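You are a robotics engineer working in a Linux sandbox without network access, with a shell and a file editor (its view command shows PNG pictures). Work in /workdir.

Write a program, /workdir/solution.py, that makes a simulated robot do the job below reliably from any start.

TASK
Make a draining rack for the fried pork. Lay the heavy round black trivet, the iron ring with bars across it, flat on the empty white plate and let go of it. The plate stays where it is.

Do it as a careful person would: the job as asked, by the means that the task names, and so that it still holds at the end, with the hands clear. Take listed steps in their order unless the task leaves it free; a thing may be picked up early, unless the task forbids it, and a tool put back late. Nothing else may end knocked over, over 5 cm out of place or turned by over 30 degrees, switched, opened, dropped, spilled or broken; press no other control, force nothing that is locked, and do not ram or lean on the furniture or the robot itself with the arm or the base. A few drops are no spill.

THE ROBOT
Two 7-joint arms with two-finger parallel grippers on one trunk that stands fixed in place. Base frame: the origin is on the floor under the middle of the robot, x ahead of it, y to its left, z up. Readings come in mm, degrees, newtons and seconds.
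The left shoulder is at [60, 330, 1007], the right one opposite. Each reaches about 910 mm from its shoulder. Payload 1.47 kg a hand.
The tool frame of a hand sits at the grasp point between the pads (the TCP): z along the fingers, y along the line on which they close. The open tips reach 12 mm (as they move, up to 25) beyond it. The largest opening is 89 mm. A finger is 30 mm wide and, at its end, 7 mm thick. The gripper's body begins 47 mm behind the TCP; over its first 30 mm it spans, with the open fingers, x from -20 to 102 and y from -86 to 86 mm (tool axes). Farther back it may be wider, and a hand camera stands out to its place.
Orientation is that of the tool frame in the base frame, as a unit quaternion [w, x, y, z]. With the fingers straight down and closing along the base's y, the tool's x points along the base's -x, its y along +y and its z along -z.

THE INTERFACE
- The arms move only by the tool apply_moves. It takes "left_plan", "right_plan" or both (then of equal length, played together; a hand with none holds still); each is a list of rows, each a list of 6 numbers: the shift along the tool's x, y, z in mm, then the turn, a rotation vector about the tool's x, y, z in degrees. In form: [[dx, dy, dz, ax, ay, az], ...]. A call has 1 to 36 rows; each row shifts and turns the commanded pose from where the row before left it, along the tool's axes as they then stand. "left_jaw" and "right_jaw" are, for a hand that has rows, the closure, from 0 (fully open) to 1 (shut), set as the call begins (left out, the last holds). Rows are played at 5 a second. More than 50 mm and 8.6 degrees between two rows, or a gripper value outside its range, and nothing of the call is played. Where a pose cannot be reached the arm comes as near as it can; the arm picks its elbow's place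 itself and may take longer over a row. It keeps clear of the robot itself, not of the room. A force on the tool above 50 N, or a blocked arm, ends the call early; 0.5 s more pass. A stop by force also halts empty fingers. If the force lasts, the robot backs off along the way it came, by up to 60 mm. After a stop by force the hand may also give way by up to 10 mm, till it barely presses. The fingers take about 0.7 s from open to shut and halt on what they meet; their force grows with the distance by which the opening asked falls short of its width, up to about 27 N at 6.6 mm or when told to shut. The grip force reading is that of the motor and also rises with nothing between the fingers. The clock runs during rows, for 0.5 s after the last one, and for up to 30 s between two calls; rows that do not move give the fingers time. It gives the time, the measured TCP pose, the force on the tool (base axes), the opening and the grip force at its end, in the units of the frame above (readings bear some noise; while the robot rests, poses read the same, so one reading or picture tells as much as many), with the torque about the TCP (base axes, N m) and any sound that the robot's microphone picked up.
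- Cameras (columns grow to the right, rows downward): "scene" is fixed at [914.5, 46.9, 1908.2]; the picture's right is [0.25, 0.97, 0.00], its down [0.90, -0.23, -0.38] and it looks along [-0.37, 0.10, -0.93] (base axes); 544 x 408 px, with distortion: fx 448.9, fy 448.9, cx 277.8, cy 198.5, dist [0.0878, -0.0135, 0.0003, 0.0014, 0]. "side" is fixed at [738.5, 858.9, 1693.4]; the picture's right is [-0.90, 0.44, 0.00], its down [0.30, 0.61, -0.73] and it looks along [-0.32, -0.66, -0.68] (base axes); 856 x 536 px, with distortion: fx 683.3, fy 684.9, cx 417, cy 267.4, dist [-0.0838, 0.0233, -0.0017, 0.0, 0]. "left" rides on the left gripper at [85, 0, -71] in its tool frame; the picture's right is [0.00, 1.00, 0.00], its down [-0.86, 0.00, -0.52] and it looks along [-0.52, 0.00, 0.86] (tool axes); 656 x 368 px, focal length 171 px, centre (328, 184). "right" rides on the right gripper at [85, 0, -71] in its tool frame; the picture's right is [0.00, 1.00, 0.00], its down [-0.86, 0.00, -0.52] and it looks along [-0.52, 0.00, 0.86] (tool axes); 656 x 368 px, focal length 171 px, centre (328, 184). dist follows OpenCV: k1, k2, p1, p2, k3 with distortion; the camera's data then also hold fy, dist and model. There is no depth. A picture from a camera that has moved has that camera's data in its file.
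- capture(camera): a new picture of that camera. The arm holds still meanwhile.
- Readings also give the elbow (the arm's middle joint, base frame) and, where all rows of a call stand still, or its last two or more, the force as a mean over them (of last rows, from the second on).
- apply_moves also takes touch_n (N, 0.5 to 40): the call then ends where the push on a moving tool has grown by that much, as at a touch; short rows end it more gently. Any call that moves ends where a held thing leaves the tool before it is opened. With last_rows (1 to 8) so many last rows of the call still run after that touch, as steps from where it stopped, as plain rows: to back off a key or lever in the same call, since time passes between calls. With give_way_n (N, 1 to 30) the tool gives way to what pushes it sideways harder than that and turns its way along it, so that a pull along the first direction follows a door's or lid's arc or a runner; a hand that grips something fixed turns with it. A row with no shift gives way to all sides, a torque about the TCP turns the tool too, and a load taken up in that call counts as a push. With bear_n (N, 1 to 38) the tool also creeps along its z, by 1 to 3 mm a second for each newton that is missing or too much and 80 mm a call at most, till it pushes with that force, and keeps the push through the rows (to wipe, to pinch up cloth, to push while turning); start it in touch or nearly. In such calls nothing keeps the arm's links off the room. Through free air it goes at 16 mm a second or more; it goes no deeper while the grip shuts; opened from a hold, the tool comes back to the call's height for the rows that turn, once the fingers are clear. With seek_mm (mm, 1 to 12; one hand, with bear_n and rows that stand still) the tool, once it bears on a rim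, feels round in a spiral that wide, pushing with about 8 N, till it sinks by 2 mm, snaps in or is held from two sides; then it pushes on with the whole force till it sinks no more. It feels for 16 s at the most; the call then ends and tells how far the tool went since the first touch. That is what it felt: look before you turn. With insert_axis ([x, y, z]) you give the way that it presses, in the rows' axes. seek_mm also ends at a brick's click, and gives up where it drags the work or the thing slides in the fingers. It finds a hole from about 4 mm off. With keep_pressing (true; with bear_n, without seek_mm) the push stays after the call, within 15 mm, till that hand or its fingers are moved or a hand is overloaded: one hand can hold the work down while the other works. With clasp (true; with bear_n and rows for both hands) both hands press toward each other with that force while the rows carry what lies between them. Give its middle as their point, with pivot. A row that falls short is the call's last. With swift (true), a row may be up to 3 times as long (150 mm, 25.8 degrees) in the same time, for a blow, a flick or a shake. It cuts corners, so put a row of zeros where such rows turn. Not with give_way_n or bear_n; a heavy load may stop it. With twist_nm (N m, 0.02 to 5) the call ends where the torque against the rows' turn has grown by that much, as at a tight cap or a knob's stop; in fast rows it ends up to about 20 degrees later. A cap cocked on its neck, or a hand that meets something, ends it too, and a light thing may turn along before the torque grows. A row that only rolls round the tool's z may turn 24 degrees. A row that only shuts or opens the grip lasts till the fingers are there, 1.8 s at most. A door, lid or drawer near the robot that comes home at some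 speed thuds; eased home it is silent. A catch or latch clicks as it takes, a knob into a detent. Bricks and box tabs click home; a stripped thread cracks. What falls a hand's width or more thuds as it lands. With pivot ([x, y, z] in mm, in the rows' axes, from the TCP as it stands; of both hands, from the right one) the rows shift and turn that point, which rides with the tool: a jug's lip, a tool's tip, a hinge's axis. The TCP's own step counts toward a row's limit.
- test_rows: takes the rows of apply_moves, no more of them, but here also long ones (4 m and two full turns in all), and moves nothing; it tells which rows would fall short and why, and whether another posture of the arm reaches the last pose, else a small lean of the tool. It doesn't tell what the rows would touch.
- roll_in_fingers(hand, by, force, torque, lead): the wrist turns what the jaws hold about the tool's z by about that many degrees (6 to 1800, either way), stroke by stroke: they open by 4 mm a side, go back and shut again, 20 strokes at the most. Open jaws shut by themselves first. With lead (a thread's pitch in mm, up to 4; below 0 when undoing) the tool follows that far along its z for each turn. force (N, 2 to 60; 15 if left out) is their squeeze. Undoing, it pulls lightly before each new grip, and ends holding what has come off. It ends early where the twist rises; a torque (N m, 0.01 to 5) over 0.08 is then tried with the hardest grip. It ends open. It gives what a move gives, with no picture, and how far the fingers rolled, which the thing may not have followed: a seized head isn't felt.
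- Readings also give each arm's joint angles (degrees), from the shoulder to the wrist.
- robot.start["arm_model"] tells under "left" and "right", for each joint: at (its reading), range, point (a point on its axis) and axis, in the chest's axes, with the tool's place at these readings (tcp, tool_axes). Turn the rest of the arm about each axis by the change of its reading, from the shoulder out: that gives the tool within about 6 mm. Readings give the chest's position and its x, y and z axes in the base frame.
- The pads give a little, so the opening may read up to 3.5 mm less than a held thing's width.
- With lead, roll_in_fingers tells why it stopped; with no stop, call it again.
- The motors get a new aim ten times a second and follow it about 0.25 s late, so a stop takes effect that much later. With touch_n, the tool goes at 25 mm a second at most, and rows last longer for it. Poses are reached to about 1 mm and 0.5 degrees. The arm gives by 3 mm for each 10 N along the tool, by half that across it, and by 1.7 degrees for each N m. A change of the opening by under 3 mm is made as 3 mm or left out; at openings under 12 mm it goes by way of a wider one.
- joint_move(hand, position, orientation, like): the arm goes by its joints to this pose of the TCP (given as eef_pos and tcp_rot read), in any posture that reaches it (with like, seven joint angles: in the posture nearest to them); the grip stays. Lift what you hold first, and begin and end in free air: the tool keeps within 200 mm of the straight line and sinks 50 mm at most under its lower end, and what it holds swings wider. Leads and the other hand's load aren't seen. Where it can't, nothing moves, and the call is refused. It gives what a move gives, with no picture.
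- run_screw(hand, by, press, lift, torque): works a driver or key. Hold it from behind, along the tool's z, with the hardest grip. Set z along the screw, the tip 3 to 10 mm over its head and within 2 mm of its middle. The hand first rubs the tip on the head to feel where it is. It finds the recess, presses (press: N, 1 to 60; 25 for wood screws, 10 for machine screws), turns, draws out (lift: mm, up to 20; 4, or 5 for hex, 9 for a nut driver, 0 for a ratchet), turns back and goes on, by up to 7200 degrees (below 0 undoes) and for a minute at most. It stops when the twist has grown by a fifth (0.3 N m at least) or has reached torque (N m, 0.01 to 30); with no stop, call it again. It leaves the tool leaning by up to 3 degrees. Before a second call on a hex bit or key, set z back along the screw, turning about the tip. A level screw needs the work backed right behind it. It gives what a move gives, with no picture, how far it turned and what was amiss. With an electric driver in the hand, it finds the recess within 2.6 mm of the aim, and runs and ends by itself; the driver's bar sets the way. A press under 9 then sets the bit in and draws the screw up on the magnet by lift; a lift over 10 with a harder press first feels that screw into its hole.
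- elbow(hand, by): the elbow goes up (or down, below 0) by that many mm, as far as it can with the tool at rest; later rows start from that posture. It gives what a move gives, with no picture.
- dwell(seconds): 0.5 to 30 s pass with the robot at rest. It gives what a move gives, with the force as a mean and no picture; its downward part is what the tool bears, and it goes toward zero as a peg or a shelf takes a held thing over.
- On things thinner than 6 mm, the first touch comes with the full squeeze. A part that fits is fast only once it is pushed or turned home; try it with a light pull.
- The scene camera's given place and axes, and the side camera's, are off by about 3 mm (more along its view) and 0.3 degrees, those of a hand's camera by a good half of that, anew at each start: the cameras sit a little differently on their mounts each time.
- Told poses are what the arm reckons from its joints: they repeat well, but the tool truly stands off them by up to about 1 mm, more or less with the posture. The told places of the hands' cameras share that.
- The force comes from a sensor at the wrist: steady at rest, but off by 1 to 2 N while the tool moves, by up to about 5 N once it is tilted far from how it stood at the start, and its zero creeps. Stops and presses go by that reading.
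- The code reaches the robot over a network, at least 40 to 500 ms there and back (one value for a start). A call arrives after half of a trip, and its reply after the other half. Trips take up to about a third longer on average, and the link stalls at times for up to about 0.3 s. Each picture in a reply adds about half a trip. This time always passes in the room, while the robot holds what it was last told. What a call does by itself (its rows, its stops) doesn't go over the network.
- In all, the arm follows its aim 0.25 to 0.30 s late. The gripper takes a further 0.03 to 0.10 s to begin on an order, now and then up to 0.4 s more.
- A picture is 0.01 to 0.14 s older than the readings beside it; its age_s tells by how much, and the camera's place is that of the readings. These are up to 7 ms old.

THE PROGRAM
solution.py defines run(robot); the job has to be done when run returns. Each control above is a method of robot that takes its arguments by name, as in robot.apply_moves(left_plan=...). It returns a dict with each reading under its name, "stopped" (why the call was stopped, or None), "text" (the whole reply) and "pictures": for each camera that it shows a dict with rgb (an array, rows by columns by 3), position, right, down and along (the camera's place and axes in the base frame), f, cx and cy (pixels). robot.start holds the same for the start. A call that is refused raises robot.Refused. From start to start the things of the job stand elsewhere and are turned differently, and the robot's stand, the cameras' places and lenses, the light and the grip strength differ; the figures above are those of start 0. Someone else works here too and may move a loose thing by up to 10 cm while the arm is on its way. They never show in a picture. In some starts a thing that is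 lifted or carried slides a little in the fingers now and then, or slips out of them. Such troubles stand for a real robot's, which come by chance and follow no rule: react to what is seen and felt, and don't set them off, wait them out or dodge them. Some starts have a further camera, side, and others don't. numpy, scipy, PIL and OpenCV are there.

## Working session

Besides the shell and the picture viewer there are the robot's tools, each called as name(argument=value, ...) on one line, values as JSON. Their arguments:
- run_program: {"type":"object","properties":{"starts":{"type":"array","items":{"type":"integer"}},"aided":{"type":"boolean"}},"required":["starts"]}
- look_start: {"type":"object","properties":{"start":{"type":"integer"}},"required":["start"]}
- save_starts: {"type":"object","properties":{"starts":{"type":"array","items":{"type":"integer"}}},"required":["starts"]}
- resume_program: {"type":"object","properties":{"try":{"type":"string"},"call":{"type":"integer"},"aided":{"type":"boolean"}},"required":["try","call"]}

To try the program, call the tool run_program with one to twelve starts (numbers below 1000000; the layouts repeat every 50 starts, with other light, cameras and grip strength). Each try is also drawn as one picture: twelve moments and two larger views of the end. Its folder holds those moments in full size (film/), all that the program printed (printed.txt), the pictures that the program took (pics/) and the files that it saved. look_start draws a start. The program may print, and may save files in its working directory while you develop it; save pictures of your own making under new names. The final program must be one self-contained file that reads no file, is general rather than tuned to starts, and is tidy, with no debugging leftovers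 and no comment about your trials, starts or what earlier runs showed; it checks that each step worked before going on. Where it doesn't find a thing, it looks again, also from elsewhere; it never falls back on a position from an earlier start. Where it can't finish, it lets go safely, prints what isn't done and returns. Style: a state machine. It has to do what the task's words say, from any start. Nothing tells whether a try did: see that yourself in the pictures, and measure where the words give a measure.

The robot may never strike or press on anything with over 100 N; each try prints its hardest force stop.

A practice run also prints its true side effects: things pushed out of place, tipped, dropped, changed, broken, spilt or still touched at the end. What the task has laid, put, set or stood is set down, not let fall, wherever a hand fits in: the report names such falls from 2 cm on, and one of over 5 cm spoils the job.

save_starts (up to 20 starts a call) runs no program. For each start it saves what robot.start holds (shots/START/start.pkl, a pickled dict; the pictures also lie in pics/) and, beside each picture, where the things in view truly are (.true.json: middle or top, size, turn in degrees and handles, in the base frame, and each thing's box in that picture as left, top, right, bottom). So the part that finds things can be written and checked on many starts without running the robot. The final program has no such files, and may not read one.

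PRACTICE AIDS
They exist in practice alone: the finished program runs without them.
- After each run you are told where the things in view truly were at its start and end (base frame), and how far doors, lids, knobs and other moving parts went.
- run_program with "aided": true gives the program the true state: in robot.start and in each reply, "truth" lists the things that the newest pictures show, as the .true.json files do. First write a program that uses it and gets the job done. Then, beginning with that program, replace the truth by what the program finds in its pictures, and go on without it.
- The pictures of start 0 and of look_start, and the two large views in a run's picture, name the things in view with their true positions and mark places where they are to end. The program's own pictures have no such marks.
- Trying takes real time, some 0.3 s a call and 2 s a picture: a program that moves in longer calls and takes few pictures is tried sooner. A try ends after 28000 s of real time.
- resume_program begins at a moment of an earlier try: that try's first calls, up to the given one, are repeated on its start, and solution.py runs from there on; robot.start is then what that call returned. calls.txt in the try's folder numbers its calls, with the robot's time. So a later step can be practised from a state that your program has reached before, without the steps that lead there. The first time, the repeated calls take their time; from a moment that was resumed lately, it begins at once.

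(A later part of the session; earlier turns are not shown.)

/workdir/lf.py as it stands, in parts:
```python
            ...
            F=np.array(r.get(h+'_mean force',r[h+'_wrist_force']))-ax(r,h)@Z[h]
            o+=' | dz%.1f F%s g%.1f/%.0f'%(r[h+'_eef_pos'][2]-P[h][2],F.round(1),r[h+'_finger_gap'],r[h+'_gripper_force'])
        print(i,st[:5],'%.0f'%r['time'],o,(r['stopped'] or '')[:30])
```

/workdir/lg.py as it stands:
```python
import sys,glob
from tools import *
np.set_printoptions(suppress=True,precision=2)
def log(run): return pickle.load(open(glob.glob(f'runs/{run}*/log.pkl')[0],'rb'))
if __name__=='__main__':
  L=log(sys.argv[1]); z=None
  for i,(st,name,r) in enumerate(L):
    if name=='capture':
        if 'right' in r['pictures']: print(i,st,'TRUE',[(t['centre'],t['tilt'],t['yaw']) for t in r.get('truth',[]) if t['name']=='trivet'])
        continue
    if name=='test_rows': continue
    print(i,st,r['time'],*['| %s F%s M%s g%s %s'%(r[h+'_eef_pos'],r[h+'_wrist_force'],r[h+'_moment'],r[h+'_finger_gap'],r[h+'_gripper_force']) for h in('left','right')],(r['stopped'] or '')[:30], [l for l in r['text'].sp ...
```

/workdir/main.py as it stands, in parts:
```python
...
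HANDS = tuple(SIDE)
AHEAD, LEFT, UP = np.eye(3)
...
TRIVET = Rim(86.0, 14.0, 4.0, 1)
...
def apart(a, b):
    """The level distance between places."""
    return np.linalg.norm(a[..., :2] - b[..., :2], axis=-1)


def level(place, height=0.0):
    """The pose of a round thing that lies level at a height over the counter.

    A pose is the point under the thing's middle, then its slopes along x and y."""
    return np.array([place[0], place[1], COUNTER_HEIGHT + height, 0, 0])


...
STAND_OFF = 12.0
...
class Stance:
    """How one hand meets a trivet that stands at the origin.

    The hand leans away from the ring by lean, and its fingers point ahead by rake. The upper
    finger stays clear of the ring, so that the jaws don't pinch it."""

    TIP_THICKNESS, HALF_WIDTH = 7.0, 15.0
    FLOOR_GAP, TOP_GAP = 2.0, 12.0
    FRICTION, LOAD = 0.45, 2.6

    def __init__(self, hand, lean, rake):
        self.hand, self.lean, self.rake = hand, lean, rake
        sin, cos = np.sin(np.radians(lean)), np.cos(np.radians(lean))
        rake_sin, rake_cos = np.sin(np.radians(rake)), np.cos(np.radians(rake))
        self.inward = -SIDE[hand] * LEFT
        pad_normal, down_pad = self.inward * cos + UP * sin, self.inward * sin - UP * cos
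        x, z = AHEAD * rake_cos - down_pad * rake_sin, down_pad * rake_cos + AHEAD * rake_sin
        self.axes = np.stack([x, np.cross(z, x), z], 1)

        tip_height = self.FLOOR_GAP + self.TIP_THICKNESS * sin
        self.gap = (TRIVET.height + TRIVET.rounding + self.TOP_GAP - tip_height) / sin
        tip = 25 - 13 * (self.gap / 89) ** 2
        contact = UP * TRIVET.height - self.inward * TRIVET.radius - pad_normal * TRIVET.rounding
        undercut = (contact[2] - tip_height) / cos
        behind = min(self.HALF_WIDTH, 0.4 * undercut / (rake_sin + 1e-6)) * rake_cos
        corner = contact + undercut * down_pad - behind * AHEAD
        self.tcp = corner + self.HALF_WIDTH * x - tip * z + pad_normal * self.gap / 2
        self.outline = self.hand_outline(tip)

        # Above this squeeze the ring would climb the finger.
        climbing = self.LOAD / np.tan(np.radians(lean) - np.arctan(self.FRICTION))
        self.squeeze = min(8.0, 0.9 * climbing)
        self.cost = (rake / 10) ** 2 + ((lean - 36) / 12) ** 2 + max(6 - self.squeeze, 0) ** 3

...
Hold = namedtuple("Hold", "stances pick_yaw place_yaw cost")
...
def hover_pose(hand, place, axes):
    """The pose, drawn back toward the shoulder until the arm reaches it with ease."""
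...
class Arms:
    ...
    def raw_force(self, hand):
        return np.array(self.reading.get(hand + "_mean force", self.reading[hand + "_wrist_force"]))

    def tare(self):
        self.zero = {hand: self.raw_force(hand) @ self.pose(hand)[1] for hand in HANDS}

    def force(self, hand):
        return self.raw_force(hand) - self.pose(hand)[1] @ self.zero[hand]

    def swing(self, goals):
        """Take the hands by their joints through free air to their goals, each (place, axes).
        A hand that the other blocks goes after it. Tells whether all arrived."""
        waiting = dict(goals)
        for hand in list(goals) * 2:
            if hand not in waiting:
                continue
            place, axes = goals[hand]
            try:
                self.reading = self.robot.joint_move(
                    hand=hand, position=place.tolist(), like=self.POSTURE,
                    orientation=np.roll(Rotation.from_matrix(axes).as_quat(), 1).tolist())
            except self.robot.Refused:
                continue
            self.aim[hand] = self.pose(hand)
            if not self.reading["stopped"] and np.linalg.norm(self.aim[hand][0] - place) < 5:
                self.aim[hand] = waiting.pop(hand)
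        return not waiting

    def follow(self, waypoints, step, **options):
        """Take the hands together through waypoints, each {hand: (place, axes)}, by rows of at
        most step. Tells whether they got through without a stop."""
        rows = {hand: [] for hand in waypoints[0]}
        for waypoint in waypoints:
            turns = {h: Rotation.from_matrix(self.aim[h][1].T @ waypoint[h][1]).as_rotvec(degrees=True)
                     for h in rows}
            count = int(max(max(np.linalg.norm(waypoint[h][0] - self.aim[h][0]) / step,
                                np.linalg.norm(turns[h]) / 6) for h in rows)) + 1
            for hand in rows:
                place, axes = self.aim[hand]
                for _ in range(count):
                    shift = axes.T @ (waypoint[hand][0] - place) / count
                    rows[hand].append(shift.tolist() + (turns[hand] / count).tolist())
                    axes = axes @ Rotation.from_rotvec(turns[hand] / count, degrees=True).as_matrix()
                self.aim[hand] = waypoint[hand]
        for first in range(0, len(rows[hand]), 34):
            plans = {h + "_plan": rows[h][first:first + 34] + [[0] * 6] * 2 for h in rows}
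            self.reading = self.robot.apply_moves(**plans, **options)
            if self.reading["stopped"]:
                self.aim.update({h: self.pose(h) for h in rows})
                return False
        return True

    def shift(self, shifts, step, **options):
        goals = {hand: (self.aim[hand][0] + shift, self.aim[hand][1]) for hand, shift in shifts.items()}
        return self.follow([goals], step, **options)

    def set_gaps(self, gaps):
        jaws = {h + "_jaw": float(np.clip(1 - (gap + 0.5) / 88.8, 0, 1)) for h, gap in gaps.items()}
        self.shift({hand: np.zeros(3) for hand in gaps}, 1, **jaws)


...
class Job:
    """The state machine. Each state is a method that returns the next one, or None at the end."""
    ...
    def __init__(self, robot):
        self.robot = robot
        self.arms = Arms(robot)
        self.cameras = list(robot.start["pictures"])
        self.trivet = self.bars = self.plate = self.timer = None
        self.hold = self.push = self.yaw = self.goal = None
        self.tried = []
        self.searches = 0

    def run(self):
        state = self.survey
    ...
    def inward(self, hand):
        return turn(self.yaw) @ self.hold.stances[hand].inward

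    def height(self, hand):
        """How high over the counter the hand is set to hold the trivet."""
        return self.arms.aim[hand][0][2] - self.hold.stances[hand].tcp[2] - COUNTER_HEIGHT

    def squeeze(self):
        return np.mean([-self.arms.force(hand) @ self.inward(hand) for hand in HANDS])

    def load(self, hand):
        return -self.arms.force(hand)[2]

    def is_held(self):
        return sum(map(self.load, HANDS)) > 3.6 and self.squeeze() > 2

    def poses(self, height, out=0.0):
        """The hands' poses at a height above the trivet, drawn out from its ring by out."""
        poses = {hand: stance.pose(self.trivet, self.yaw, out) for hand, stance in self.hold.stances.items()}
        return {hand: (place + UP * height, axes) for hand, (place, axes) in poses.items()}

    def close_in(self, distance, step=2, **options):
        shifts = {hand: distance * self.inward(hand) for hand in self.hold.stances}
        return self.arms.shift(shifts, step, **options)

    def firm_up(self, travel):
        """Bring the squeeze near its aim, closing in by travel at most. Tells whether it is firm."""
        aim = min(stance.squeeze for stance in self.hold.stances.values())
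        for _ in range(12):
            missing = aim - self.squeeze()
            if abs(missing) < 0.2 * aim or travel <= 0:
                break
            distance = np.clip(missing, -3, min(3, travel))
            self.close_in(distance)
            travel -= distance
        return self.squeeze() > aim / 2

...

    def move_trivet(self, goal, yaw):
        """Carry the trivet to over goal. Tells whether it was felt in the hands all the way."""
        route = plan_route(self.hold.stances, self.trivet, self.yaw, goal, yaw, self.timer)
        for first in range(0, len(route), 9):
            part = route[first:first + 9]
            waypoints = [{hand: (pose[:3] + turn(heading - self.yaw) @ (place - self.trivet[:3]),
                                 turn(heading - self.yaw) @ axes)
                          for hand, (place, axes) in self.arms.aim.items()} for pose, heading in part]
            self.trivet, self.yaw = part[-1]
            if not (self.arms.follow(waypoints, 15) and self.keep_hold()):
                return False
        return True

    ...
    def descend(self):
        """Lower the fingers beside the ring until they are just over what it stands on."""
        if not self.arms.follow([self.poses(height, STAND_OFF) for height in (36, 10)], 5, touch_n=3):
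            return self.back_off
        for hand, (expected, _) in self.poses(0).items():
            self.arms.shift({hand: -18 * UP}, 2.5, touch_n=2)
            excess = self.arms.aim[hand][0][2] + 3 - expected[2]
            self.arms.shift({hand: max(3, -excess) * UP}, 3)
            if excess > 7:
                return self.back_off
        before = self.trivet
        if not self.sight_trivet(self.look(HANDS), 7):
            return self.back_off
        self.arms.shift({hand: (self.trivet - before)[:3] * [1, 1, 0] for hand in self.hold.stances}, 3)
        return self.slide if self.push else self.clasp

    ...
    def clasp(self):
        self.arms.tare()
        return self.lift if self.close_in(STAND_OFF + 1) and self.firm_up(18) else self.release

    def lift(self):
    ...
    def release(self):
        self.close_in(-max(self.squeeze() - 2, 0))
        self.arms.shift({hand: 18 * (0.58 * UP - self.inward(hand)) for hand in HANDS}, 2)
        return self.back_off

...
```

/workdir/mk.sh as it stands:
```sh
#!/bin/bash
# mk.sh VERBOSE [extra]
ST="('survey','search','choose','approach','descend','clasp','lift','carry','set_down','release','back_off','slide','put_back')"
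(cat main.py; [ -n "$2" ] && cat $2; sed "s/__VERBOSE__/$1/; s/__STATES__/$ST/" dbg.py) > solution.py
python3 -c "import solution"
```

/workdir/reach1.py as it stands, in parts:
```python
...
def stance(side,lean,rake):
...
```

```bash
cd /workdir && python3 - <<'E'
from lg import *
import main as m
L=log('016_start18')
# poses at the moment before each 10 mm lift
leans=iter([25]*7+[35]*7+[48]*7)
idx=[i for i,(st,n,r) in enumerate(L) if n=='capture' and i>2 and L[i-1][1]=='apply_moves' and L[i-2][1]=='apply_moves' and 6<L[i-1][2]['left_eef_pos'][2]-L[i-2][2]['left_eef_pos'][2]<14]
for i in idx:
    le=next(leans); s=m.Stance('left',le,0); r=L[i-2][2]; q=L[i-1][2]
    print(le,'%.1f %.1f'%(r['left_eef_pos'][2]-s.tcp[2]-850,r['right_eef_pos'][2]-s.tcp[2]-850),'-> %.1f %.1f'%(q['left_eef_pos'][2]-s.tcp[2]-850,q['right_eef_pos'][2]-s.tcp[2]-850),[t['centre'][2] for t in L[i][2]['truth'] if t['name']=='trivet'])
E
```

```text
(no output)
```

```bash
cd /workdir && python3 - <<'E'
from lg import *
import main as m
L=log('016_start18')
leans=iter([25]*7+[35]*7+[48]*7)
idx=[i for i in range(2,len(L)) if L[i][1]=='apply_moves' and L[i-1][1]=='apply_moves' and all(6<L[i][2][h+'_eef_pos'][2]-L[i-1][2][h+'_eef_pos'][2]<14 for h in('left','right')) and abs(L[i][2]['left_eef_pos'][1]-L[i-1][2]['left_eef_pos'][1])<8]
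print(len(idx))
for i in idx[:21]:
    le=next(leans); s=m.Stance('left',le,0); r=L[i-1][2]; q=L[i][2]
    print(le,'%.1f %.1f'%(r['left_eef_pos'][2]-s.tcp[2]-850,r['right_eef_pos'][2]-s.tcp[2]-850),'-> %.1f %.1f'%(q['left_eef_pos'][2]-s.tcp[2]-850,q['right_eef_pos'][2]-s.tcp[2]-850))
E
```

```text
21
25 1.9 0.6 -> 10.4 8.6
25 3.7 2.6 -> 12.2 10.6
25 5.3 4.2 -> 14.4 12.8
25 7.2 7.4 -> 17.7 17.6
25 8.8 8.3 -> 19.6 18.9
25 9.9 9.8 -> 20.2 20.0
25 11.3 11.1 -> 21.9 21.3
35 3.6 0.1 -> 12.6 9.4
35 7.0 2.6 -> 16.6 14.0
35 9.5 6.9 -> 18.7 16.8
35 11.6 9.0 -> 20.5 18.9
35 13.2 10.8 -> 23.3 20.7
35 16.5 14.4 -> 25.1 22.9
35 17.2 16.3 -> 26.8 24.8
48 -1.0 -0.8 -> 7.7 6.7
48 -0.2 0.3 -> 9.3 9.3
48 1.5 1.4 -> 11.4 10.6
48 3.9 2.4 -> 13.0 12.1
48 6.4 5.7 -> 16.5 16.4
48 8.1 7.7 -> 17.9 17.8
48 9.4 9.7 -> 19.0 19.4
```

```bash
cd /workdir && python3 - <<'E'
from lg import *
import main as m
for run,sts in (('015_start59',[((45,5),(30,10))]*3+[((45,10),(30,5))]),):
  L=log(run); k=-1; prev=None
  for i,(st,n,r) in enumerate(L):
    if st=='descend' and prev!='descend': k+=1; print('--')
    prev=st
    if st=='descend' and n=='apply_moves':
        print(i,*['%.1f F%s'%(r[h+'_eef_pos'][2]-m.Stance(h,*s).tcp[2]-850,r[h+'_wrist_force']) for h,s in zip(m.HANDS,sts[k])],(r['stopped'] or '')[:25])
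L=log('015_start59')
for i in (23,50): print(L[i][2]['text'][:200].replace('\n','|'), [l for l in L[i][2]['text'].split('\n') if 'ound' in l])
E
ls runs/015_start59/film
```

```text
--
12 8.8 F[0.2, 0.3, -0.7] 9.5 F[-0.4, 1.4, 1.1] 
13 -1.5 F[0.0, 0.4, -0.5] 9.6 F[-0.4, 1.2, 1.1] stopped in row 7 (left ha
14 1.4 F[0.0, 0.2, -0.8] 9.6 F[-0.4, 1.3, 1.0] 
15 1.5 F[0.0, 0.2, -0.8] -1.1 F[-0.3, 1.7, 1.7] stopped in row 7 (right h
16 1.5 F[0.1, 0.1, -0.8] 1.6 F[-0.5, 1.4, 0.8] 
19 1.5 F[0.0, 0.2, -0.9] 1.6 F[-0.3, 1.5, 0.8] 
--
38 9.8 F[0.0, 0.2, -0.7] 9.5 F[-0.5, 1.5, 0.9] 
39 -1.5 F[0.1, 0.2, -0.1] 9.6 F[-0.4, 1.4, 0.9] stopped in row 7 (left ha
40 1.6 F[0.1, 0.4, -0.7] 9.5 F[-0.6, 1.5, 0.9] 
41 1.6 F[0.1, 0.5, -0.6] -1.1 F[-1.0, 1.4, 1.7] stopped in row 7 (right h
42 1.6 F[0.1, 0.4, -0.6] 2.3 F[-0.7, 1.3, 0.8] 
45 1.3 F[0.1, 0.3, -0.7] 2.2 F[-0.6, 1.4, 0.9] 
--
94 10.5 F[0.0, 0.4, -0.8] 10.6 F[-0.2, 1.4, 0.9] 
95 -1.6 F[0.2, 0.1, -0.1] 10.7 F[-0.2, 1.3, 0.9] stopped in row 8 (left ha
96 1.6 F[0.0, 0.3, -0.8] 10.7 F[-0.2, 1.3, 1.0] 
97 1.5 F[0.1, 0.4, -0.8] -1.3 F[-0.3, 1.5, 1.3] stopped in row 7 (right h
98 1.5 F[0.0, 0.4, -0.8] 1.5 F[-0.3, 1.4, 0.7] 
101 1.4 F[0.0, 0.3, -0.9] 1.6 F[-0.2, 1.4, 0.7] 
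--
121 10.8 F[-0.1, 0.1, -0.8] 10.4 F[-0.1, 1.4, 0.7] 
122 -1.8 F[-0.1, 0.2, -0.2] 10.5 F[0.0, 1.3, 0.7] stopped in row 7 (left ha
123 1.5 F[0.0, 0.3, -0.8] 10.5 F[-0.1, 1.4, 0.7] 
124 1.4 F[0.0, 0.4, -0.8] -1.1 F[-0.3, 1.3, 1.1] stopped in row 7 (right h
125 1.4 F[0.1, 0.4, -0.8] 1.7 F[-0.1, 1.3, 0.8] 
128 1.2 F[-0.2, 0.3, -0.8] 1.5 F[0.0, 1.2, 0.8] 
time: 34.2|left_eef_pos: [629.3, 39.9, 932.6]|left_tcp_rot: [0.374, 0.911, 0.145, 0.091]|left_wrist_force: [0.0, 0.3, -0.8]|left_mean force: [-0.08, 0.42, -1.02]|left_moment: [-0.14, 0.0, -0.03]|left_ []
time: 72.4|left_eef_pos: [603.3, 17.6, 932.3]|left_tcp_rot: [0.351, 0.873, 0.3, 0.159]|left_wrist_force: [-0.5, 0.9, -2.7]|left_mean force: [-0.49, 0.93, -2.68]|left_moment: [-0.07, 0.0, -0.08]|left_f []
00_0s.png
01_10s.png
02_34s.png
03_47s.png
04_65s.png
05_83s.png
06_104s.png
07_122s.png
08_154s.png
09_168s.png
10_203s.png
11_215s.png
```

```bash
cd /workdir && cat > x4.py <<'E'

def _lift(self):
    def tr():
        r=self.robot.r.capture(camera='right'); t=[t for t in r['truth'] if t['name']=='trivet'][0]; return t['centre'],t['tilt'],t['yaw']
    print(tr())
    for k in range(8):
        self.arms.shift({h:UP*6 for h in HANDS},3)
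        print(k,tr(),self.arms.force('left'),self.arms.force('right'),self.arms.reading['left_moment'],self.arms.reading['right_moment'])
    return None
Job.lift=_lift
E
./mk.sh 0 x4.py
```

```text
(no output)
```

run_program(starts=[9,59], aided=true)

```text
start 9: the program ran to its end; ended at 67 s after 51 calls; force stops 0; side effects: trivet is still touched; picture: runs/017_start9/film.png
truly, at the start (base frame, mm): trivet middle [657.0, -40.0, 859.0], turned 130.0 degrees; side plate middle [726.0, -285.0, 860.0], turned -84.0 degrees
truly, at the end (base frame, mm): trivet middle [689.0, 25.0, 905.0], turned 129.0 degrees; side plate middle [726.0, -285.0, 860.0], turned -84.0 degrees; dial middle [800.0, 200.0, 898.0], turned to 0.0 degrees (shut 0.0, open 355.0); kitchen timer middle [800.0, 200.0, 867.0], turned -90.0 degrees; thin knotweed offcut middle [993.0, 269.0, 873.0], turned 81.0 degrees; knotweed stub middle [1010.0, 227.0, 872.0], turned 98.0 degrees; induction plate heat dial middle [903.0, -370.0, 887.0], turned to 210.0 degrees (shut 210.0, open 0.0); knotweed piece middle [1007.0, 264.0, 876.0], turned 74.0 degrees; knotweed piece middle [1033.0, 255.0, 876.0], turned 62.0 degrees; butt end of the stout knotweed shoot middle [1069.0, 125.0, 878.0], turned 96.0 degrees; knotweed piece middle [1024.0, 301.0, 875.0], turned 139.0 degrees; second length of the stout knotweed shoot middle [1069.0, 200.0, 878.0], turned 82.0 degrees; butt end of the slender knotweed shoot middle [1089.0, 127.0, 878.0], turned 95.0 degrees; knotweed piece middle [1055.0, 282.0, 874.0], turned 98.0 degrees; cutting board middle [1055.0, 294.0, 859.0], turned -96.0 degrees; second length of the slender knotweed shoot middle [1090.0, 204.0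, 877.0], turned 86.0 degrees
truly, parts that move: dial turns from 0 (shut) to 355 (open) degrees: 0 at the start, 0 to 0 on the way, 0 at the end; induction plate heat dial turns from 210 (shut) to 0 (open) degrees: 210 at the start, 210 to 210 on the way, 210 at the end; top larder cabinet drawer slides from 0 (shut) to 495 (open) mm: 0 at the start, 0 to 0 on the way, 0 at the end
([690.0, 25.0, 859.0], 0, 129.0)
0 ([690.0, 25.0, 863.0], 0, 128.0) [-1.9  5.  -2.9] [ 1.8 -5.  -2.8] [0.25, -0.02, 0.06] [0.1, 0.02, -0.02]
1 ([690.0, 25.0, 869.0], 0, 129.0) [-1.9  4.8 -2.8] [ 1.8 -4.9 -2.9] [0.27, 0.01, 0.05] [0.11, 0.03, -0.02]
2 ([690.0, 25.0, 875.0], 0, 128.0) [-1.5  4.9 -2.9] [ 1.8 -4.8 -2.9] [0.25, 0.03, 0.02] [0.08, -0.01, -0.05]
3 ([690.0, 25.0, 881.0], 0, 129.0) [-1.8  5.1 -2.9] [ 1.8 -4.8 -2.9] [0.22, -0.01, 0.04] [0.07, 0.01, -0.04]
4 ([690.0, 25.0, 887.0], 0, 129.0) [-2.   5.4 -3. ] [ 2.  -5.2 -2.7] [0.21, 0.01, 0.02] [0.07, 0.01, -0.05]
5 ([690.0, 25.0, 893.0], 0, 129.0) [-1.9  4.8 -2.9] [ 1.7 -4.9 -2.9] [0.23, 0.0, 0.03] [0.1, 0.01, -0.03]
6 ([689.0, 24.0, 899.0], 0, 129.0) [-2.   4.7 -2.8] [ 1.8 -4.7 -2.8] [0.24, 0.0, 0.05] [0.05, -0.03, -0.06]
7 ([689.0, 25.0, 905.0], 0, 129.0) [-2.   5.1 -2.9] [ 1.9 -5.2 -2.9] [0.3, 0.03, 0.03] [0.04, 0.01, -0.04]
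survey (657 -40 850 t0) (726 -287 850 t0) b130.0; choose [(45, 5), (30, 10)] 16>16 c2 push0; ap; de; ba; survey (690 24 850 t0) (725 -284 850 t0) b128.0; choose [(45, 5), (30, 10)] 16>16 c2 push0; ap; de; cl; li t67

start 59: the program ran to its end; ended at 60 s after 52 calls; force stops 0; side effects: trivet is still touched; picture: runs/017_start59/film.png
truly, at the start (base frame, mm): trivet middle [657.0, -40.0, 859.0], turned 130.0 degrees; side plate middle [726.0, -285.0, 860.0], turned -84.0 degrees
truly, at the end (base frame, mm): trivet middle [706.0, -64.0, 906.0], turned 128.0 degrees; side plate middle [726.0, -285.0, 860.0], turned -84.0 degrees; dial middle [800.0, 200.0, 898.0], turned to 0.0 degrees (shut 0.0, open 355.0); kitchen timer middle [800.0, 200.0, 867.0], turned -90.0 degrees; induction plate heat dial middle [903.0, -370.0, 887.0], turned to 210.0 degrees (shut 210.0, open 0.0); induction plate middle [1080.0, -290.0, 882.0], turned -90.0 degrees; frying pan middle [1100.0, -372.0, 954.0], turned -90.0 degrees; knotweed stub middle [1010.0, 227.0, 872.0], turned 98.0 degrees; thin knotweed offcut middle [993.0, 269.0, 873.0], turned 81.0 degrees; butt end of the stout knotweed shoot middle [1069.0, 125.0, 878.0], turned 96.0 degrees; knotweed piece middle [1007.0, 264.0, 876.0], turned 74.0 degrees; butt end of the slender knotweed shoot middle [1089.0, 127.0, 878.0], turned 95.0 degrees; knotweed piece middle [1033.0, 255.0, 876.0], turned 62.0 degrees; second length of the stout knotweed shoot middle [1069.0, 200.0, 878.0], turned 82.0 degrees
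truly, parts that move: dial turns from 0 (shut) to 355 (open) degrees: 0 at the start, 0 to 0 on the way, 0 at the end; induction plate heat dial turns from 210 (shut) to 0 (open) degrees: 210 at the start, 210 to 210 on the way, 210 at the end
([707.0, -64.0, 859.0], 0, 129.0)
0 ([707.0, -64.0, 864.0], 0, 129.0) [-1.9  5.3 -2.7] [ 2.  -5.2 -2.7] [-0.03, 0.06, 0.03] [-0.38, -0.09, -0.01]
1 ([707.0, -64.0, 870.0], 0, 128.0) [-2.   5.4 -2.8] [ 2.1 -5.3 -2.9] [-0.02, 0.08, 0.03] [-0.39, -0.08, 0.0]
2 ([707.0, -64.0, 876.0], 0, 129.0) [-2.   5.2 -2.8] [ 2.1 -5.2 -2.9] [-0.01, 0.08, 0.04] [-0.37, -0.1, -0.01]
3 ([707.0, -64.0, 882.0], 0, 129.0) [-2.   5.3 -2.7] [ 2.  -5.3 -2.8] [-0.01, 0.09, 0.03] [-0.35, -0.11, -0.02]
4 ([707.0, -63.0, 888.0], 0, 128.0) [-2.   5.6 -2.7] [ 1.9 -5.4 -2.9] [-0.03, 0.07, 0.03] [-0.35, -0.11, -0.02]
5 ([707.0, -63.0, 894.0], 0, 128.0) [-2.1  5.5 -2.7] [ 2.2 -5.5 -2.7] [-0.01, 0.07, 0.03] [-0.39, -0.09, 0.0]
6 ([707.0, -64.0, 901.0], 0, 128.0) [-1.9  5.  -2.9] [ 2.  -5.1 -2.7] [-0.03, 0.07, 0.02] [-0.39, -0.1, -0.01]
7 ([706.0, -64.0, 906.0], 0, 128.0) [-1.9  5.2 -2.8] [ 2.  -5.2 -2.9] [-0.01, 0.08, 0.03] [-0.35, -0.1, 0.0]
survey (659 -39 850 t0) (727 -285 850 t0) b131.0; choose [(45, 5), (30, 10)] 16>16 c2 push0; ap; de; ba; survey (705 -67 850 t0) (724 -285 850 t0) b130.0; choose [(45, 0), (30, 15)] 28>20 c3 push0; ap; de; cl; li t60
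```

```bash
cd /workdir && python3 - <<'E'
s=open('main.py').read()
def rep(a,b):
    global s
    assert s.count(a)==1,a
    s=s.replace(a,b)
rep('''    FLOOR_GAP, TOP_GAP = 2.0, 12.0
''','''    EDGE_RADIUS, EDGE_HEIGHT = 89.5, 11.3
    FLOOR_GAP, TOP_GAP = 1.0, 12.0
''')
rep('''        contact = UP * TRIVET.height - self.inward * TRIVET.radius - pad_normal * TRIVET.rounding
        undercut = (contact[2] - tip_height) / cos
        behind = min(self.HALF_WIDTH, 0.4 * undercut / (rake_sin + 1e-6)) * rake_cos
''','''        contact = UP * self.EDGE_HEIGHT - self.inward * self.EDGE_RADIUS
        undercut = (self.EDGE_HEIGHT - tip_height) / cos
        # A raked finger is set ahead, so that the ring lies on its pad and not on its slanted end.
        behind = np.clip(undercut * rake_cos / (rake_sin + 1e-6) - 12, 1, self.HALF_WIDTH * rake_cos)
''')
rep('''            return self.back_off
        for hand, (expected, _) in self.poses(0).items():
            self.arms.shift({hand: -18 * UP}, 2.5, touch_n=2)
            excess = self.arms.aim[hand][0][2] + 3 - expected[2]
            self.arms.shift({hand: max(3, -excess) * UP}, 3)
            if excess > 7:
                return self.back_off
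''','''            return self.back_off
        self.arms.tare()
        for hand, (expected, _) in self.poses(0).items():
            self.arms.shift({hand: -16 * UP}, 2.5, touch_n=2)
            excess = self.arms.aim[hand][0][2] - expected[2]
            self.arms.shift({hand: max(1, -2 - excess) * UP}, 3)
            if excess > 4:
                return self.back_off
''')
a=s.index('    def firm_up'); b=s.index('    def move_trivet')
s=s[:a]+'''    def wanted_squeeze(self):
        return min(stance.squeeze for stance in self.hold.stances.values())

    def keep_hold(self):
        """Tighten a slack hold, a few times at most. Tells whether the trivet is in the hands."""
        if self.is_held() and self.squeeze() < 0.7 * self.wanted_squeeze() and self.tightenings < 3:
            self.tightenings += 1
            self.close_in(1)
        return self.is_held()

'''+s[b:]
rep('''        self.arms.tare()
        return self.lift if self.close_in(STAND_OFF + 1) and self.firm_up(18) else self.release
''','''        """Close in on the ring until the squeeze is there."""
        self.tightenings = 0
        self.close_in(STAND_OFF)
        for _ in range(8):
            missing = self.wanted_squeeze() - self.squeeze()
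            if missing < 0.6:
                return self.lift
            self.close_in(min(missing, 3))
        return self.release
''')
rep("self.searches = 0\n\n    def run","self.searches = self.tightenings = 0\n\n    def run")
rep("> 3.6 and self.squeeze() > 2","> 3.6 and self.squeeze() > 1")
rep('''        self.close_in(-max(self.squeeze() - 2, 0))
        self.arms.shift({hand: 18 * (0.58 * UP - self.inward(hand)) for hand in HANDS}, 2)
''','''        """Draw the fingers out from under the ring, rising no faster than the plate's rim."""
        self.close_in(-max(self.squeeze(), 0), 1.5)
        self.arms.shift({hand: 18 * (0.2 * UP - self.inward(hand)) for hand in HANDS}, 2)
''')
open('main.py','w').write(s)
E
cat > x5.py <<'E'

def _exp(self):
    A=self.arms
    def tr():
        r=self.robot.r.capture(camera='right'); return [t for t in r['truth'] if t['name']=='trivet'][0]
    T=tr(); self.plate=level([700,-400]); home=level(T['centre'])
    pairs={18:[((45,5),(30,10)),((50,15),(25,30))],20:[((35,5),(25,40)),((25,15),(50,10))],28:[((30,20),(40,0)),((45,10),(25,20))]}
    key=[k for k,c in {18:(646,145),20:(660,198),28:(610,222)}.items() if apart(np.array(c),np.array(self.robot.start['truth'][0]['centre']))<3][0]
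    self.sight_trivet=lambda v,t:True
    self.look=lambda c=None:None
    for pair in pairs[key]:
        st={h:Stance(h,*p) for h,p in zip(HANDS,pair)}; self.hold=Hold(st,0,0,0); self.push=0; out=[]
        for n,rel in enumerate(np.arange(55,74,2.)):
            T=tr(); self.trivet=level(T['centre']); self.yaw=(T['yaw']+rel+45)%90-45
            if n==0:
                A.swing({h:hover_pose(h,*p) for h,p in self.poses(80,STAND_OFF).items()})
                A.set_gaps({h:s.gap for h,s in st.items()})
            nxt=self.descend()
            if nxt!=self.clasp: out.append('%d:desc'%rel); A.shift({h:UP*40 for h in HANDS},20); continue
            nxt=self.clasp(); nxt=self.lift()
            o='%d:'%rel
            if nxt==self.carry:
                F=A.force('left')-A.force('right'); s0=self.squeeze()
                ok=self.move_trivet(self.trivet+[0,-70,0,0,0],self.yaw) and self.move_trivet(home,self.yaw); T=tr()
                o+='%+.0f s%.1f>%.1f t%d z%d%s'%(np.degrees(np.arctan2(-F[0],F[1]))-self.yaw,s0,self.squeeze(),T['tilt'],T['centre'][2],'' if ok else ' LOST')
            else: o+='LIFTFAIL L%.1f/%.1f'%(self.load('left'),self.load('right'))
            out.append(o)
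            A.shift({h:UP*(2-self.height(h)) for h in HANDS},6); self.close_in(-22,5); A.shift({h:UP*36 for h in HANDS},20)
        print(pair,' | '.join(out))
        A.shift({h:UP*60 for h in HANDS},20)
Job.survey=_exp
E
./mk.sh 0 x5.py; sed -i "s/^    for name in ('survey.*/    for name in ():/" solution.py; python3 -c "
from tools import *
print(load(18).keys())" | head -3
```

```text
dict_keys(['stopped', 'text', 'time', 'left_eef_pos', 'left_tcp_rot', 'left_wrist_force', 'left_moment', 'left_finger_gap', 'left_gripper_force', 'left_joint angles', 'left_elbow', 'right_eef_pos', 'right_tcp_rot', 'right_wrist_force', 'right_moment', 'right_finger_gap', 'right_gripper_force', 'right_joint angles', 'right_elbow', 'chest position', 'chest axes', 'pictures', 'arm_model'])
```

run_program(starts=[18,20,28], aided=true)

```text
start 18: the program ran to its end; ended at 733 s after 409 calls; force stops 0; side effects: none; picture: runs/018_start18/film.png
truly, at the start (base frame, mm): trivet middle [646.0, 145.0, 859.0], turned 11.0 degrees; side plate middle [695.0, -172.0, 860.0], turned 144.0 degrees
truly, at the end (base frame, mm): trivet middle [719.0, 111.0, 859.0], turned 1.0 degrees; side plate middle [695.0, -172.0, 860.0], turned 144.0 degrees; dial middle [800.0, 250.0, 898.0], turned to 0.0 degrees (shut 0.0, open 355.0); kitchen timer middle [800.0, 250.0, 867.0], turned -90.0 degrees; thin knotweed offcut middle [993.0, 319.0, 873.0], turned 81.0 degrees; knotweed stub middle [1010.0, 277.0, 872.0], turned 98.0 degrees; knotweed piece middle [1007.0, 314.0, 876.0], turned 74.0 degrees; knotweed piece middle [1033.0, 305.0, 876.0], turned 62.0 degrees; knotweed piece middle [1024.0, 351.0, 875.0], turned 139.0 degrees; butt end of the stout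 knotweed shoot middle [1069.0, 175.0, 878.0], turned 96.0 degrees; second length of the stout knotweed shoot middle [1069.0, 250.0, 878.0], turned 82.0 degrees; knotweed piece middle [1055.0, 332.0, 874.0], turned 98.0 degrees; third length of the stout knotweed shoot middle [1076.0, 303.0, 878.0], turned 85.0 degrees; cutting board middle [1055.0, 344.0, 859.0], turned -96.0 degrees; butt end of the slender knotweed shoot middle [1089.0, 177.0, 878.0], turned 95.0 degrees; second length of the slender knotweed shoot middle [1090.0, 254.0, 877.0], turned 86.0 degrees
truly, parts that move: dial turns from 0 (shut) to 355 (open) degrees: 0 at the start, 0 to 0 on the way, 0 at the end
   #23 apply  | z921.9 d[-58.8  16.9  26.7] F[-0.1  0.2 -0.1] g34.6/0 | z924.5 d[-34.4  24.4  27.3] F[ 0.1 -0.   0. ] g52.1/0  SHORT an: row 8 (row 8: the arm is stretched; short by 4.0 mm and 0.0 degrees) right_eef_pos: [6
((45, 5), (30, 10)) 55:LIFTFAIL L2.7/0.1 | 57:LIFTFAIL L0.1/0.1 | 59:LIFTFAIL L0.1/0.1 | 61:LIFTFAIL L0.1/-0.2 | 63:LIFTFAIL L0.3/-0.0 | 65:LIFTFAIL L0.1/0.2 | 67:LIFTFAIL L0.0/0.2 | 69:LIFTFAIL L0.1/0.0 | 71:LIFTFAIL L0.1/0.1 | 73:LIFTFAIL L0.2/-0.0
   #198 apply  | z946.3 d[-52.    8.9  51.1] F[-0.2  0.2 -0.4] g31.7/0 | z949.1 d[ 0.   0.4 50.6] F[ 0.3 -0.2 -0.1] g62.0/0  SHORT an: row 9 (row 9: the arm is stretched; short by 6.0 mm and 0.0 degrees) right_eef_pos: [6
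((50, 15), (25, 30)) 55:LIFTFAIL L0.1/-0.0 | 57:LIFTFAIL L-0.2/0.2 | 59:LIFTFAIL L0.1/0.1 | 61:LIFTFAIL L0.3/-0.0 | 63:LIFTFAIL L0.2/0.3 | 65:LIFTFAIL L0.1/0.0 | 67:LIFTFAIL L0.2/0.1 | 69:LIFTFAIL L0.2/0.2 | 71:LIFTFAIL L0.2/0.2 | 73:LIFTFAIL L0.2/-0.1

start 20: the program ran to its end; ended at 673 s after 370 calls; force stops 0; side effects: none; picture: runs/018_start20/film.png
truly, at the start (base frame, mm): trivet middle [660.0, 198.0, 859.0], turned 138.0 degrees; side plate middle [724.0, -109.0, 860.0], turned 98.0 degrees
truly, at the end (base frame, mm): trivet middle [660.0, 197.0, 859.0], turned 139.0 degrees; side plate middle [724.0, -109.0, 860.0], turned 98.0 degrees; dial middle [800.0, 300.0, 898.0], turned to 0.0 degrees (shut 0.0, open 355.0); kitchen timer middle [800.0, 300.0, 867.0], turned -90.0 degrees; thin knotweed offcut middle [993.0, 369.0, 873.0], turned 81.0 degrees; knotweed piece middle [1007.0, 364.0, 876.0], turned 74.0 degrees; butt end of the stout knotweed shoot middle [1069.0, 225.0, 878.0], turned 96.0 degrees; knotweed piece middle [1033.0, 355.0, 876.0], turned 62.0 degrees; butt end of the slender knotweed shoot middle [1089.0, 227.0, 878.0], turned 95.0 degrees
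truly, parts that move: dial turns from 0 (shut) to 355 (open) degrees: 0 at the start, 0 to 0 on the way, 0 at the end; induction plate heat dial turns from 210 (shut) to 0 (open) degrees: 210 at the start, 210 to 210 on the way, 210 at the end; right pan cupboard door turns from 0 (shut) to 108 (open) degrees: 0 at the start, 0 to 0 on the way, 0 at the end
((35, 5), (25, 40)) 55:desc | 57:-2 s7.8>8.5 t0 z904 | 59:-4 s7.1>7.7 t3 z903 | 61:-5 s7.7>7.6 t0 z903 | 63:-1 s7.5>7.4 t1 z903 | 65:+6 s7.7>8.0 t2 z903 | 67:+6 s7.5>6.9 t0 z903 | 69:+4 s7.7>7.5 t0 z903 | 71:-0 s7.4>7.5 t1 z903 | 73:-2 s7.3>7.9 t0 z903
   #259 apply  | z922.0 d[-0.8 -0.6 25.1] F[-0.   0.1 -0.2] g62.3/0 | z922.5 d[-1.8 -2.9 27.8] F[-0.3  0.2 -0. ] g30.8/0  SHORT an: row 2 (row 2: the arm is stretched; short by 4.0 mm and 1.0 degrees) left joints allow
   #278 apply  | z949.7 d[ 5.6 -9.1 52.8] F[-0.1 -0.2 -0.2] g62.3/0 | z951.2 d[-12.4   7.2  56.5] F[ 0.3  0.1 -0.2] g30.8/0  SHORT an: row 1 (row 1: the arm is stretched; short by 5.0 mm and 1.0 degrees) left joints allow
   #297 apply  | z977.8 d[ 11.4 -16.3  80.9] F[0.1 0.  0.3] g62.3/0 | z979.7 d[-23.5  17.2  85. ] F[ 0.1 -0.3  0.8] g30.8/0  SHORT an: row 1 (row 1: the arm is stretched; short by 6.0 mm and 1.0 degrees) left joints allow
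   #315 apply  | z1005.3 d[ 10.1 -17.4  80.4] F[ 0.1  0.3 -0.3] g62.3/0 | z992.5 d[-23.6  16.7  69.8] F[ 0.1  0.1 -0.6] g30.8/0  SHORT an: row 2 (row 2: the arm is stretched; short by 15.0 mm and 0.0 degrees) left joints allo
   #316 apply  | z1005.4 d[ 16.9 -23.7 108.5] F[ 0.1  0.1 -0.2] g62.3/0 | z992.0 d[-33.6  24.7  97.3] F[-0.   0.1 -0.1] g30.8/0  SHORT an: row 1 (row 1: the arm is stretched; short by 3.0 mm and 0.0 degrees) left joints allow
   #334 apply  | z1033.6 d[ 15.5 -24.2 108.7] F[-0.1 -0.2 -0.2] g62.3/0 | z1011.0 d[-33.9  23.7  88.3] F[-0.4 -0.3 -0.1] g30.8/0  SHORT an: row 2 (row 2: the arm is stretched; short by 10.0 mm and 0.0 degrees) left joints allo
((25, 15), (50, 10)) 55:-0 s4.0>4.0 t0 z903 | 57:-4 s4.3>4.3 t0 z903 | 59:-6 s4.4>4.6 t0 z903 | 61:LIFTFAIL L0.1/2.2 | 63:-1 s4.7>4.5 t0 z903 | 65:+5 s4.6>4.4 t0 z904 | 67:LIFTFAIL L-0.1/-0.1 | 69:LIFTFAIL L-0.1/-0.4 | 71:LIFTFAIL L0.5/-0.1 | 73:LIFTFAIL L0.8/-0.4
   #335 apply  | z1048.6 d[ 16.2 -24.   63.7] F[-0.2 -0.1  0.2] g62.3/0 | z1018.7 d[-36.1  24.   36. ] F[-0.4  0.2 -0. ] g30.8/0  SHORT an: row 1 (row 1: the arm is stretched; short by 7.0 mm and 0.0 degrees) left joints allow

start 28: the program ran to its end; ended at 721 s after 375 calls; force stops 0; side effects: none; picture: runs/018_start28/film.png
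truly, at the start (base frame, mm): trivet middle [610.0, 222.0, 859.0], turned -65.0 degrees; side plate middle [686.0, -148.0, 860.0], turned -114.0 degrees
truly, at the end (base frame, mm): trivet middle [610.0, 224.0, 859.0], turned -65.0 degrees; side plate middle [686.0, -148.0, 860.0], turned -114.0 degrees; dial middle [750.0, 300.0, 898.0], turned to 0.0 degrees (shut 0.0, open 355.0); kitchen timer middle [750.0, 300.0, 867.0], turned -90.0 degrees; knotweed piece middle [957.0, 364.0, 876.0], turned 74.0 degrees; knotweed piece middle [974.0, 401.0, 875.0], turned 139.0 degrees; knotweed piece middle [983.0, 355.0, 876.0], turned 62.0 degrees; butt end of the stout knotweed shoot middle [1019.0, 225.0, 878.0], turned 96.0 degrees; cutting board middle [1005.0, 394.0, 859.0], turned -96.0 degrees; butt end of the slender knotweed shoot middle [1039.0, 227.0, 878.0], turned 95.0 degrees; second length of the stout knotweed shoot middle [1019.0, 300.0, 878.0], turned 82.0 degrees; third length of the stout knotweed shoot middle [1026.0, 353.0, 878.0], turned 85.0 degrees
truly, parts that move: dial turns from 0 (shut) to 355 (open) degrees: 0 at the start, 0 to 0 on the way, 0 at the end; right pan cupboard door turns from 0 (shut) to 108 (open) degrees: 0 at the start, 0 to 0 on the way, 0 at the end; induction plate heat dial turns from 210 (shut) to 0 (open) degrees: 210 at the start, 210 to 210 on the way, 210 at the end; left pan cupboard door turns from 0 (shut) to 108 (open) degrees: 0 at the start, 0 to 0 on the way, 0 at the end
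((30, 20), (40, 0)) 55:-0 s7.9>8.0 t1 z903 | 57:-4 s7.3>7.4 t1 z903 | 59:-4 s8.4>7.9 t0 z903 | 61:-6 s7.7>7.6 t2 z903 | 63:-3 s7.6>8.0 t1 z903 | 65:+3 s7.8>7.7 t1 z903 | 67:+7 s8.1>7.5 t1 z904 | 69:+4 s7.6>7.5 t0 z903 | 71:+3 s7.8>7.7 t0 z904 | 73:+1 s6.9>7.3 t0 z903
((45, 10), (25, 20)) 55:-1 s5.3>4.9 t1 z904 | 57:-2 s5.6>5.6 t1 z903 | 59:-6 s5.9>5.8 t0 z904 | 61:-6 s5.3>5.3 t0 z904 | 63:-6 s5.6>5.7 t1 z903 | 65:+9 s5.1>4.6 t0 z902 | 67:+6 s5.9>6.1 t0 z904 | 69:+4 s6.4>5.6 t1 z903 | 71:+3 s5.8>6.0 t1 z903 | 73:-1 s5.9>5.6 t1 z903
```

```bash
cd /workdir && python3 - <<'E'
from lg import *
import collections,re
L=log('018_start20')
t=L[259][2]; print(t['stopped']); print([l for l in t['text'].split('\n') if not re.match(r'(left|right)_|chest|time',l)]); print([k for k in t if not re.match(r'(left|right)_',k)])
C=collections.Counter()
for d in glob.glob('runs/*/log.pkl'):
    for st,n,r in pickle.load(open(d,'rb')):
        if n in('apply_moves','joint_move'):
            for l in r['text'].split('\n'):
                if not re.match(r'(left|right)_|chest|time|(left|right) joints',l): C[re.sub(r'[-\d.]+','N',l)[:260]]+=1
for k,v in C.most_common(30): print(v,k)
for i in range(240,262):
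    st,n,r=L[i]
    if n!='capture': print(i,r['left_eef_pos'],r['right_eef_pos'],r['right_joint angles'])
E
```

```text
None
['right hand out of reach, approached as far as the arm can: row 2 (row 2: the arm is stretched; short by 4.0 mm and 1.0 degrees)', "left joints allow a turn about the tool's z of: [180.0, -190.0]", "right joints allow a turn about the tool's z of: [180.0, -180.0]"]
['stopped', 'text', 'time', 'right hand out of reach, approached as far as the arm can', "left joints allow a turn about the tool's z of", "right joints allow a turn about the tool's z of", 'chest position', 'chest axes', 'truth', 'pictures']Traceback (most recent call last):
  File "<stdin>", line 7, in <module>
ValueError: not enough values to unpack (expected 3, got 2)
```

```bash
cd /workdir && python3 - <<'E'
from lg import *
import collections,re
C=collections.Counter()
for d in glob.glob('runs/01*/log.pkl'):
    for e in pickle.load(open(d,'rb')):
        if len(e)==3 and e[1] in('apply_moves','joint_move'):
            for l in e[2]['text'].split('\n'):
                if not re.match(r'(left|right)_|chest|time|(left|right) joints|truth',l): C[re.sub(r'[-\d.]+','N',l)[:260]]+=1
for k,v in C.most_common(30): print(v,k)
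L=log('018_start20')
for i in range(255,266):
    st,n,r=L[i]
    if n!='capture': print(i,r['time'],r['left_eef_pos'],r['right_eef_pos'],r['right_joint angles'])
E
```

```text
69 stopped in row N (left hand): the force on the tool changed by as much as was asked; the commanded pose now lies on the row's line, as far along as the tool got
69 stopped in row N (right hand): the force on the tool changed by as much as was asked; the commanded pose now lies on the row's line, as far along as the tool got
21 right hand out of reach, approached as far as the arm can: row N (row N: the arm is stretched; short by N mm and N degrees)
11 stopped in row N (right hand): the held thing left the tool; the commanded pose is now the measured one
3 left hand out of reach, approached as far as the arm can: row N (row N: the arm is stretched; short by N mm and N degrees)
2 right hand out of reach, approached as far as the arm can: row N (row N: joint N at its end (N is at the shoulder); short by N mm and N degrees)
1 stopped in row N (left hand): the held thing left the tool; the commanded pose is now the measured one
255 531.9 [628.4, 254.5, 931.0] [694.4, 111.9, 928.8] [14.4, 68.5, 26.9, 34.5, 25.7, 69.4, -3.7]
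256 535.1 [628.9, 254.7, 886.4] [694.5, 112.2, 885.2] [13.5, 69.9, 27.1, 39.0, 26.4, 65.0, -7.3]
257 537.2 [620.5, 272.8, 887.8] [701.5, 94.7, 887.0] [12.1, 70.6, 27.3, 37.5, 26.4, 67.2, -8.3]
258 538.8 [621.2, 273.8, 924.1] [701.7, 94.8, 923.1] [13.0, 69.8, 27.2, 33.0, 25.7, 71.0, -5.1]
259 540.6 [620.0, 265.7, 922.0] [700.7, 97.6, 922.5] [13.3, 75.3, 36.9, 24.5, 14.8, 74.3, -2.1]
260 543.2 [620.8, 266.5, 906.0] [700.7, 97.7, 922.5] [13.5, 75.5, 36.9, 24.1, 14.7, 74.5, -2.0]
261 544.7 [620.9, 266.3, 909.5] [700.7, 97.7, 922.5] [13.5, 75.5, 36.9, 24.1, 14.7, 74.5, -2.0]
262 547.3 [620.9, 266.3, 909.4] [700.5, 97.3, 906.2] [11.5, 73.9, 36.9, 30.5, 15.5, 70.9, -3.8]
263 548.8 [620.9, 266.3, 909.4] [700.7, 97.2, 910.3] [11.7, 73.9, 36.8, 29.8, 15.5, 71.4, -3.5]
264 550.2 [620.9, 266.3, 909.4] [700.7, 97.2, 910.3] [11.7, 73.9, 36.8, 29.8, 15.5, 71.4, -3.5]
265 552.7 [626.0, 254.9, 910.1] [695.7, 108.1, 910.3] [12.2, 73.1, 36.8, 31.6, 15.7, 69.8, -3.2]
```

```bash
cd /workdir && python3 - <<'E'
s=open('main.py').read()
def rep(a,b):
    global s
    assert s.count(a)==1,a
    s=s.replace(a,b)
rep('''            if self.reading["stopped"]:
                self.aim.update''','''            if self.reading["stopped"] or "out of reach" in self.reading["text"]:
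                self.aim.update''')
rep("Tells whether they got through without a stop.","Tells whether they got through without stopping or falling short.")
open('main.py','w').write(s)
E
sed -i 's/18:\[((45,5)/19:[((45,5)/; s/{18:(646,145)/{19:(657,71)/' x5.py; ./mk.sh 0 x5.py; sed -i "s/^    for name in ('survey.*/    for name in ():/" solution.py; grep -l "at its end" runs/01*/printed.txt runs/01*/calls.txt; grep -h "at its end" runs/01*/printed.txt | cut -c1-300
```

```text
runs/013_start14/printed.txt
   #210 apply  | z903.0 d[-24.1  29.3 -13.7] F[ 0.7  0.4 -0.9] g42.5/0 | z901.5 d[-43.5  -4.4 -15.2] F[-0.7 -0.1 -3.5] g42.2/0  SHORT as far as the arm can: row 5 (row 5: joint 4 at its end (1 is at the shoulder); short by 8.0 mm and 0.0 degrees)
   #220 apply  | z902.5 d[-25.4  29.4 -14.2] F[ 2.5 -0.5 -3. ] g42.8/0 | z901.3 d[-56.3  -5.6 -15.4] F[ 0.5 -3.  -6.3] g43.2/0  SHORT as far as the arm can: row 5 (row 5: joint 4 at its end (1 is at the shoulder); short by 9.0 mm and 0.0 degrees)
```

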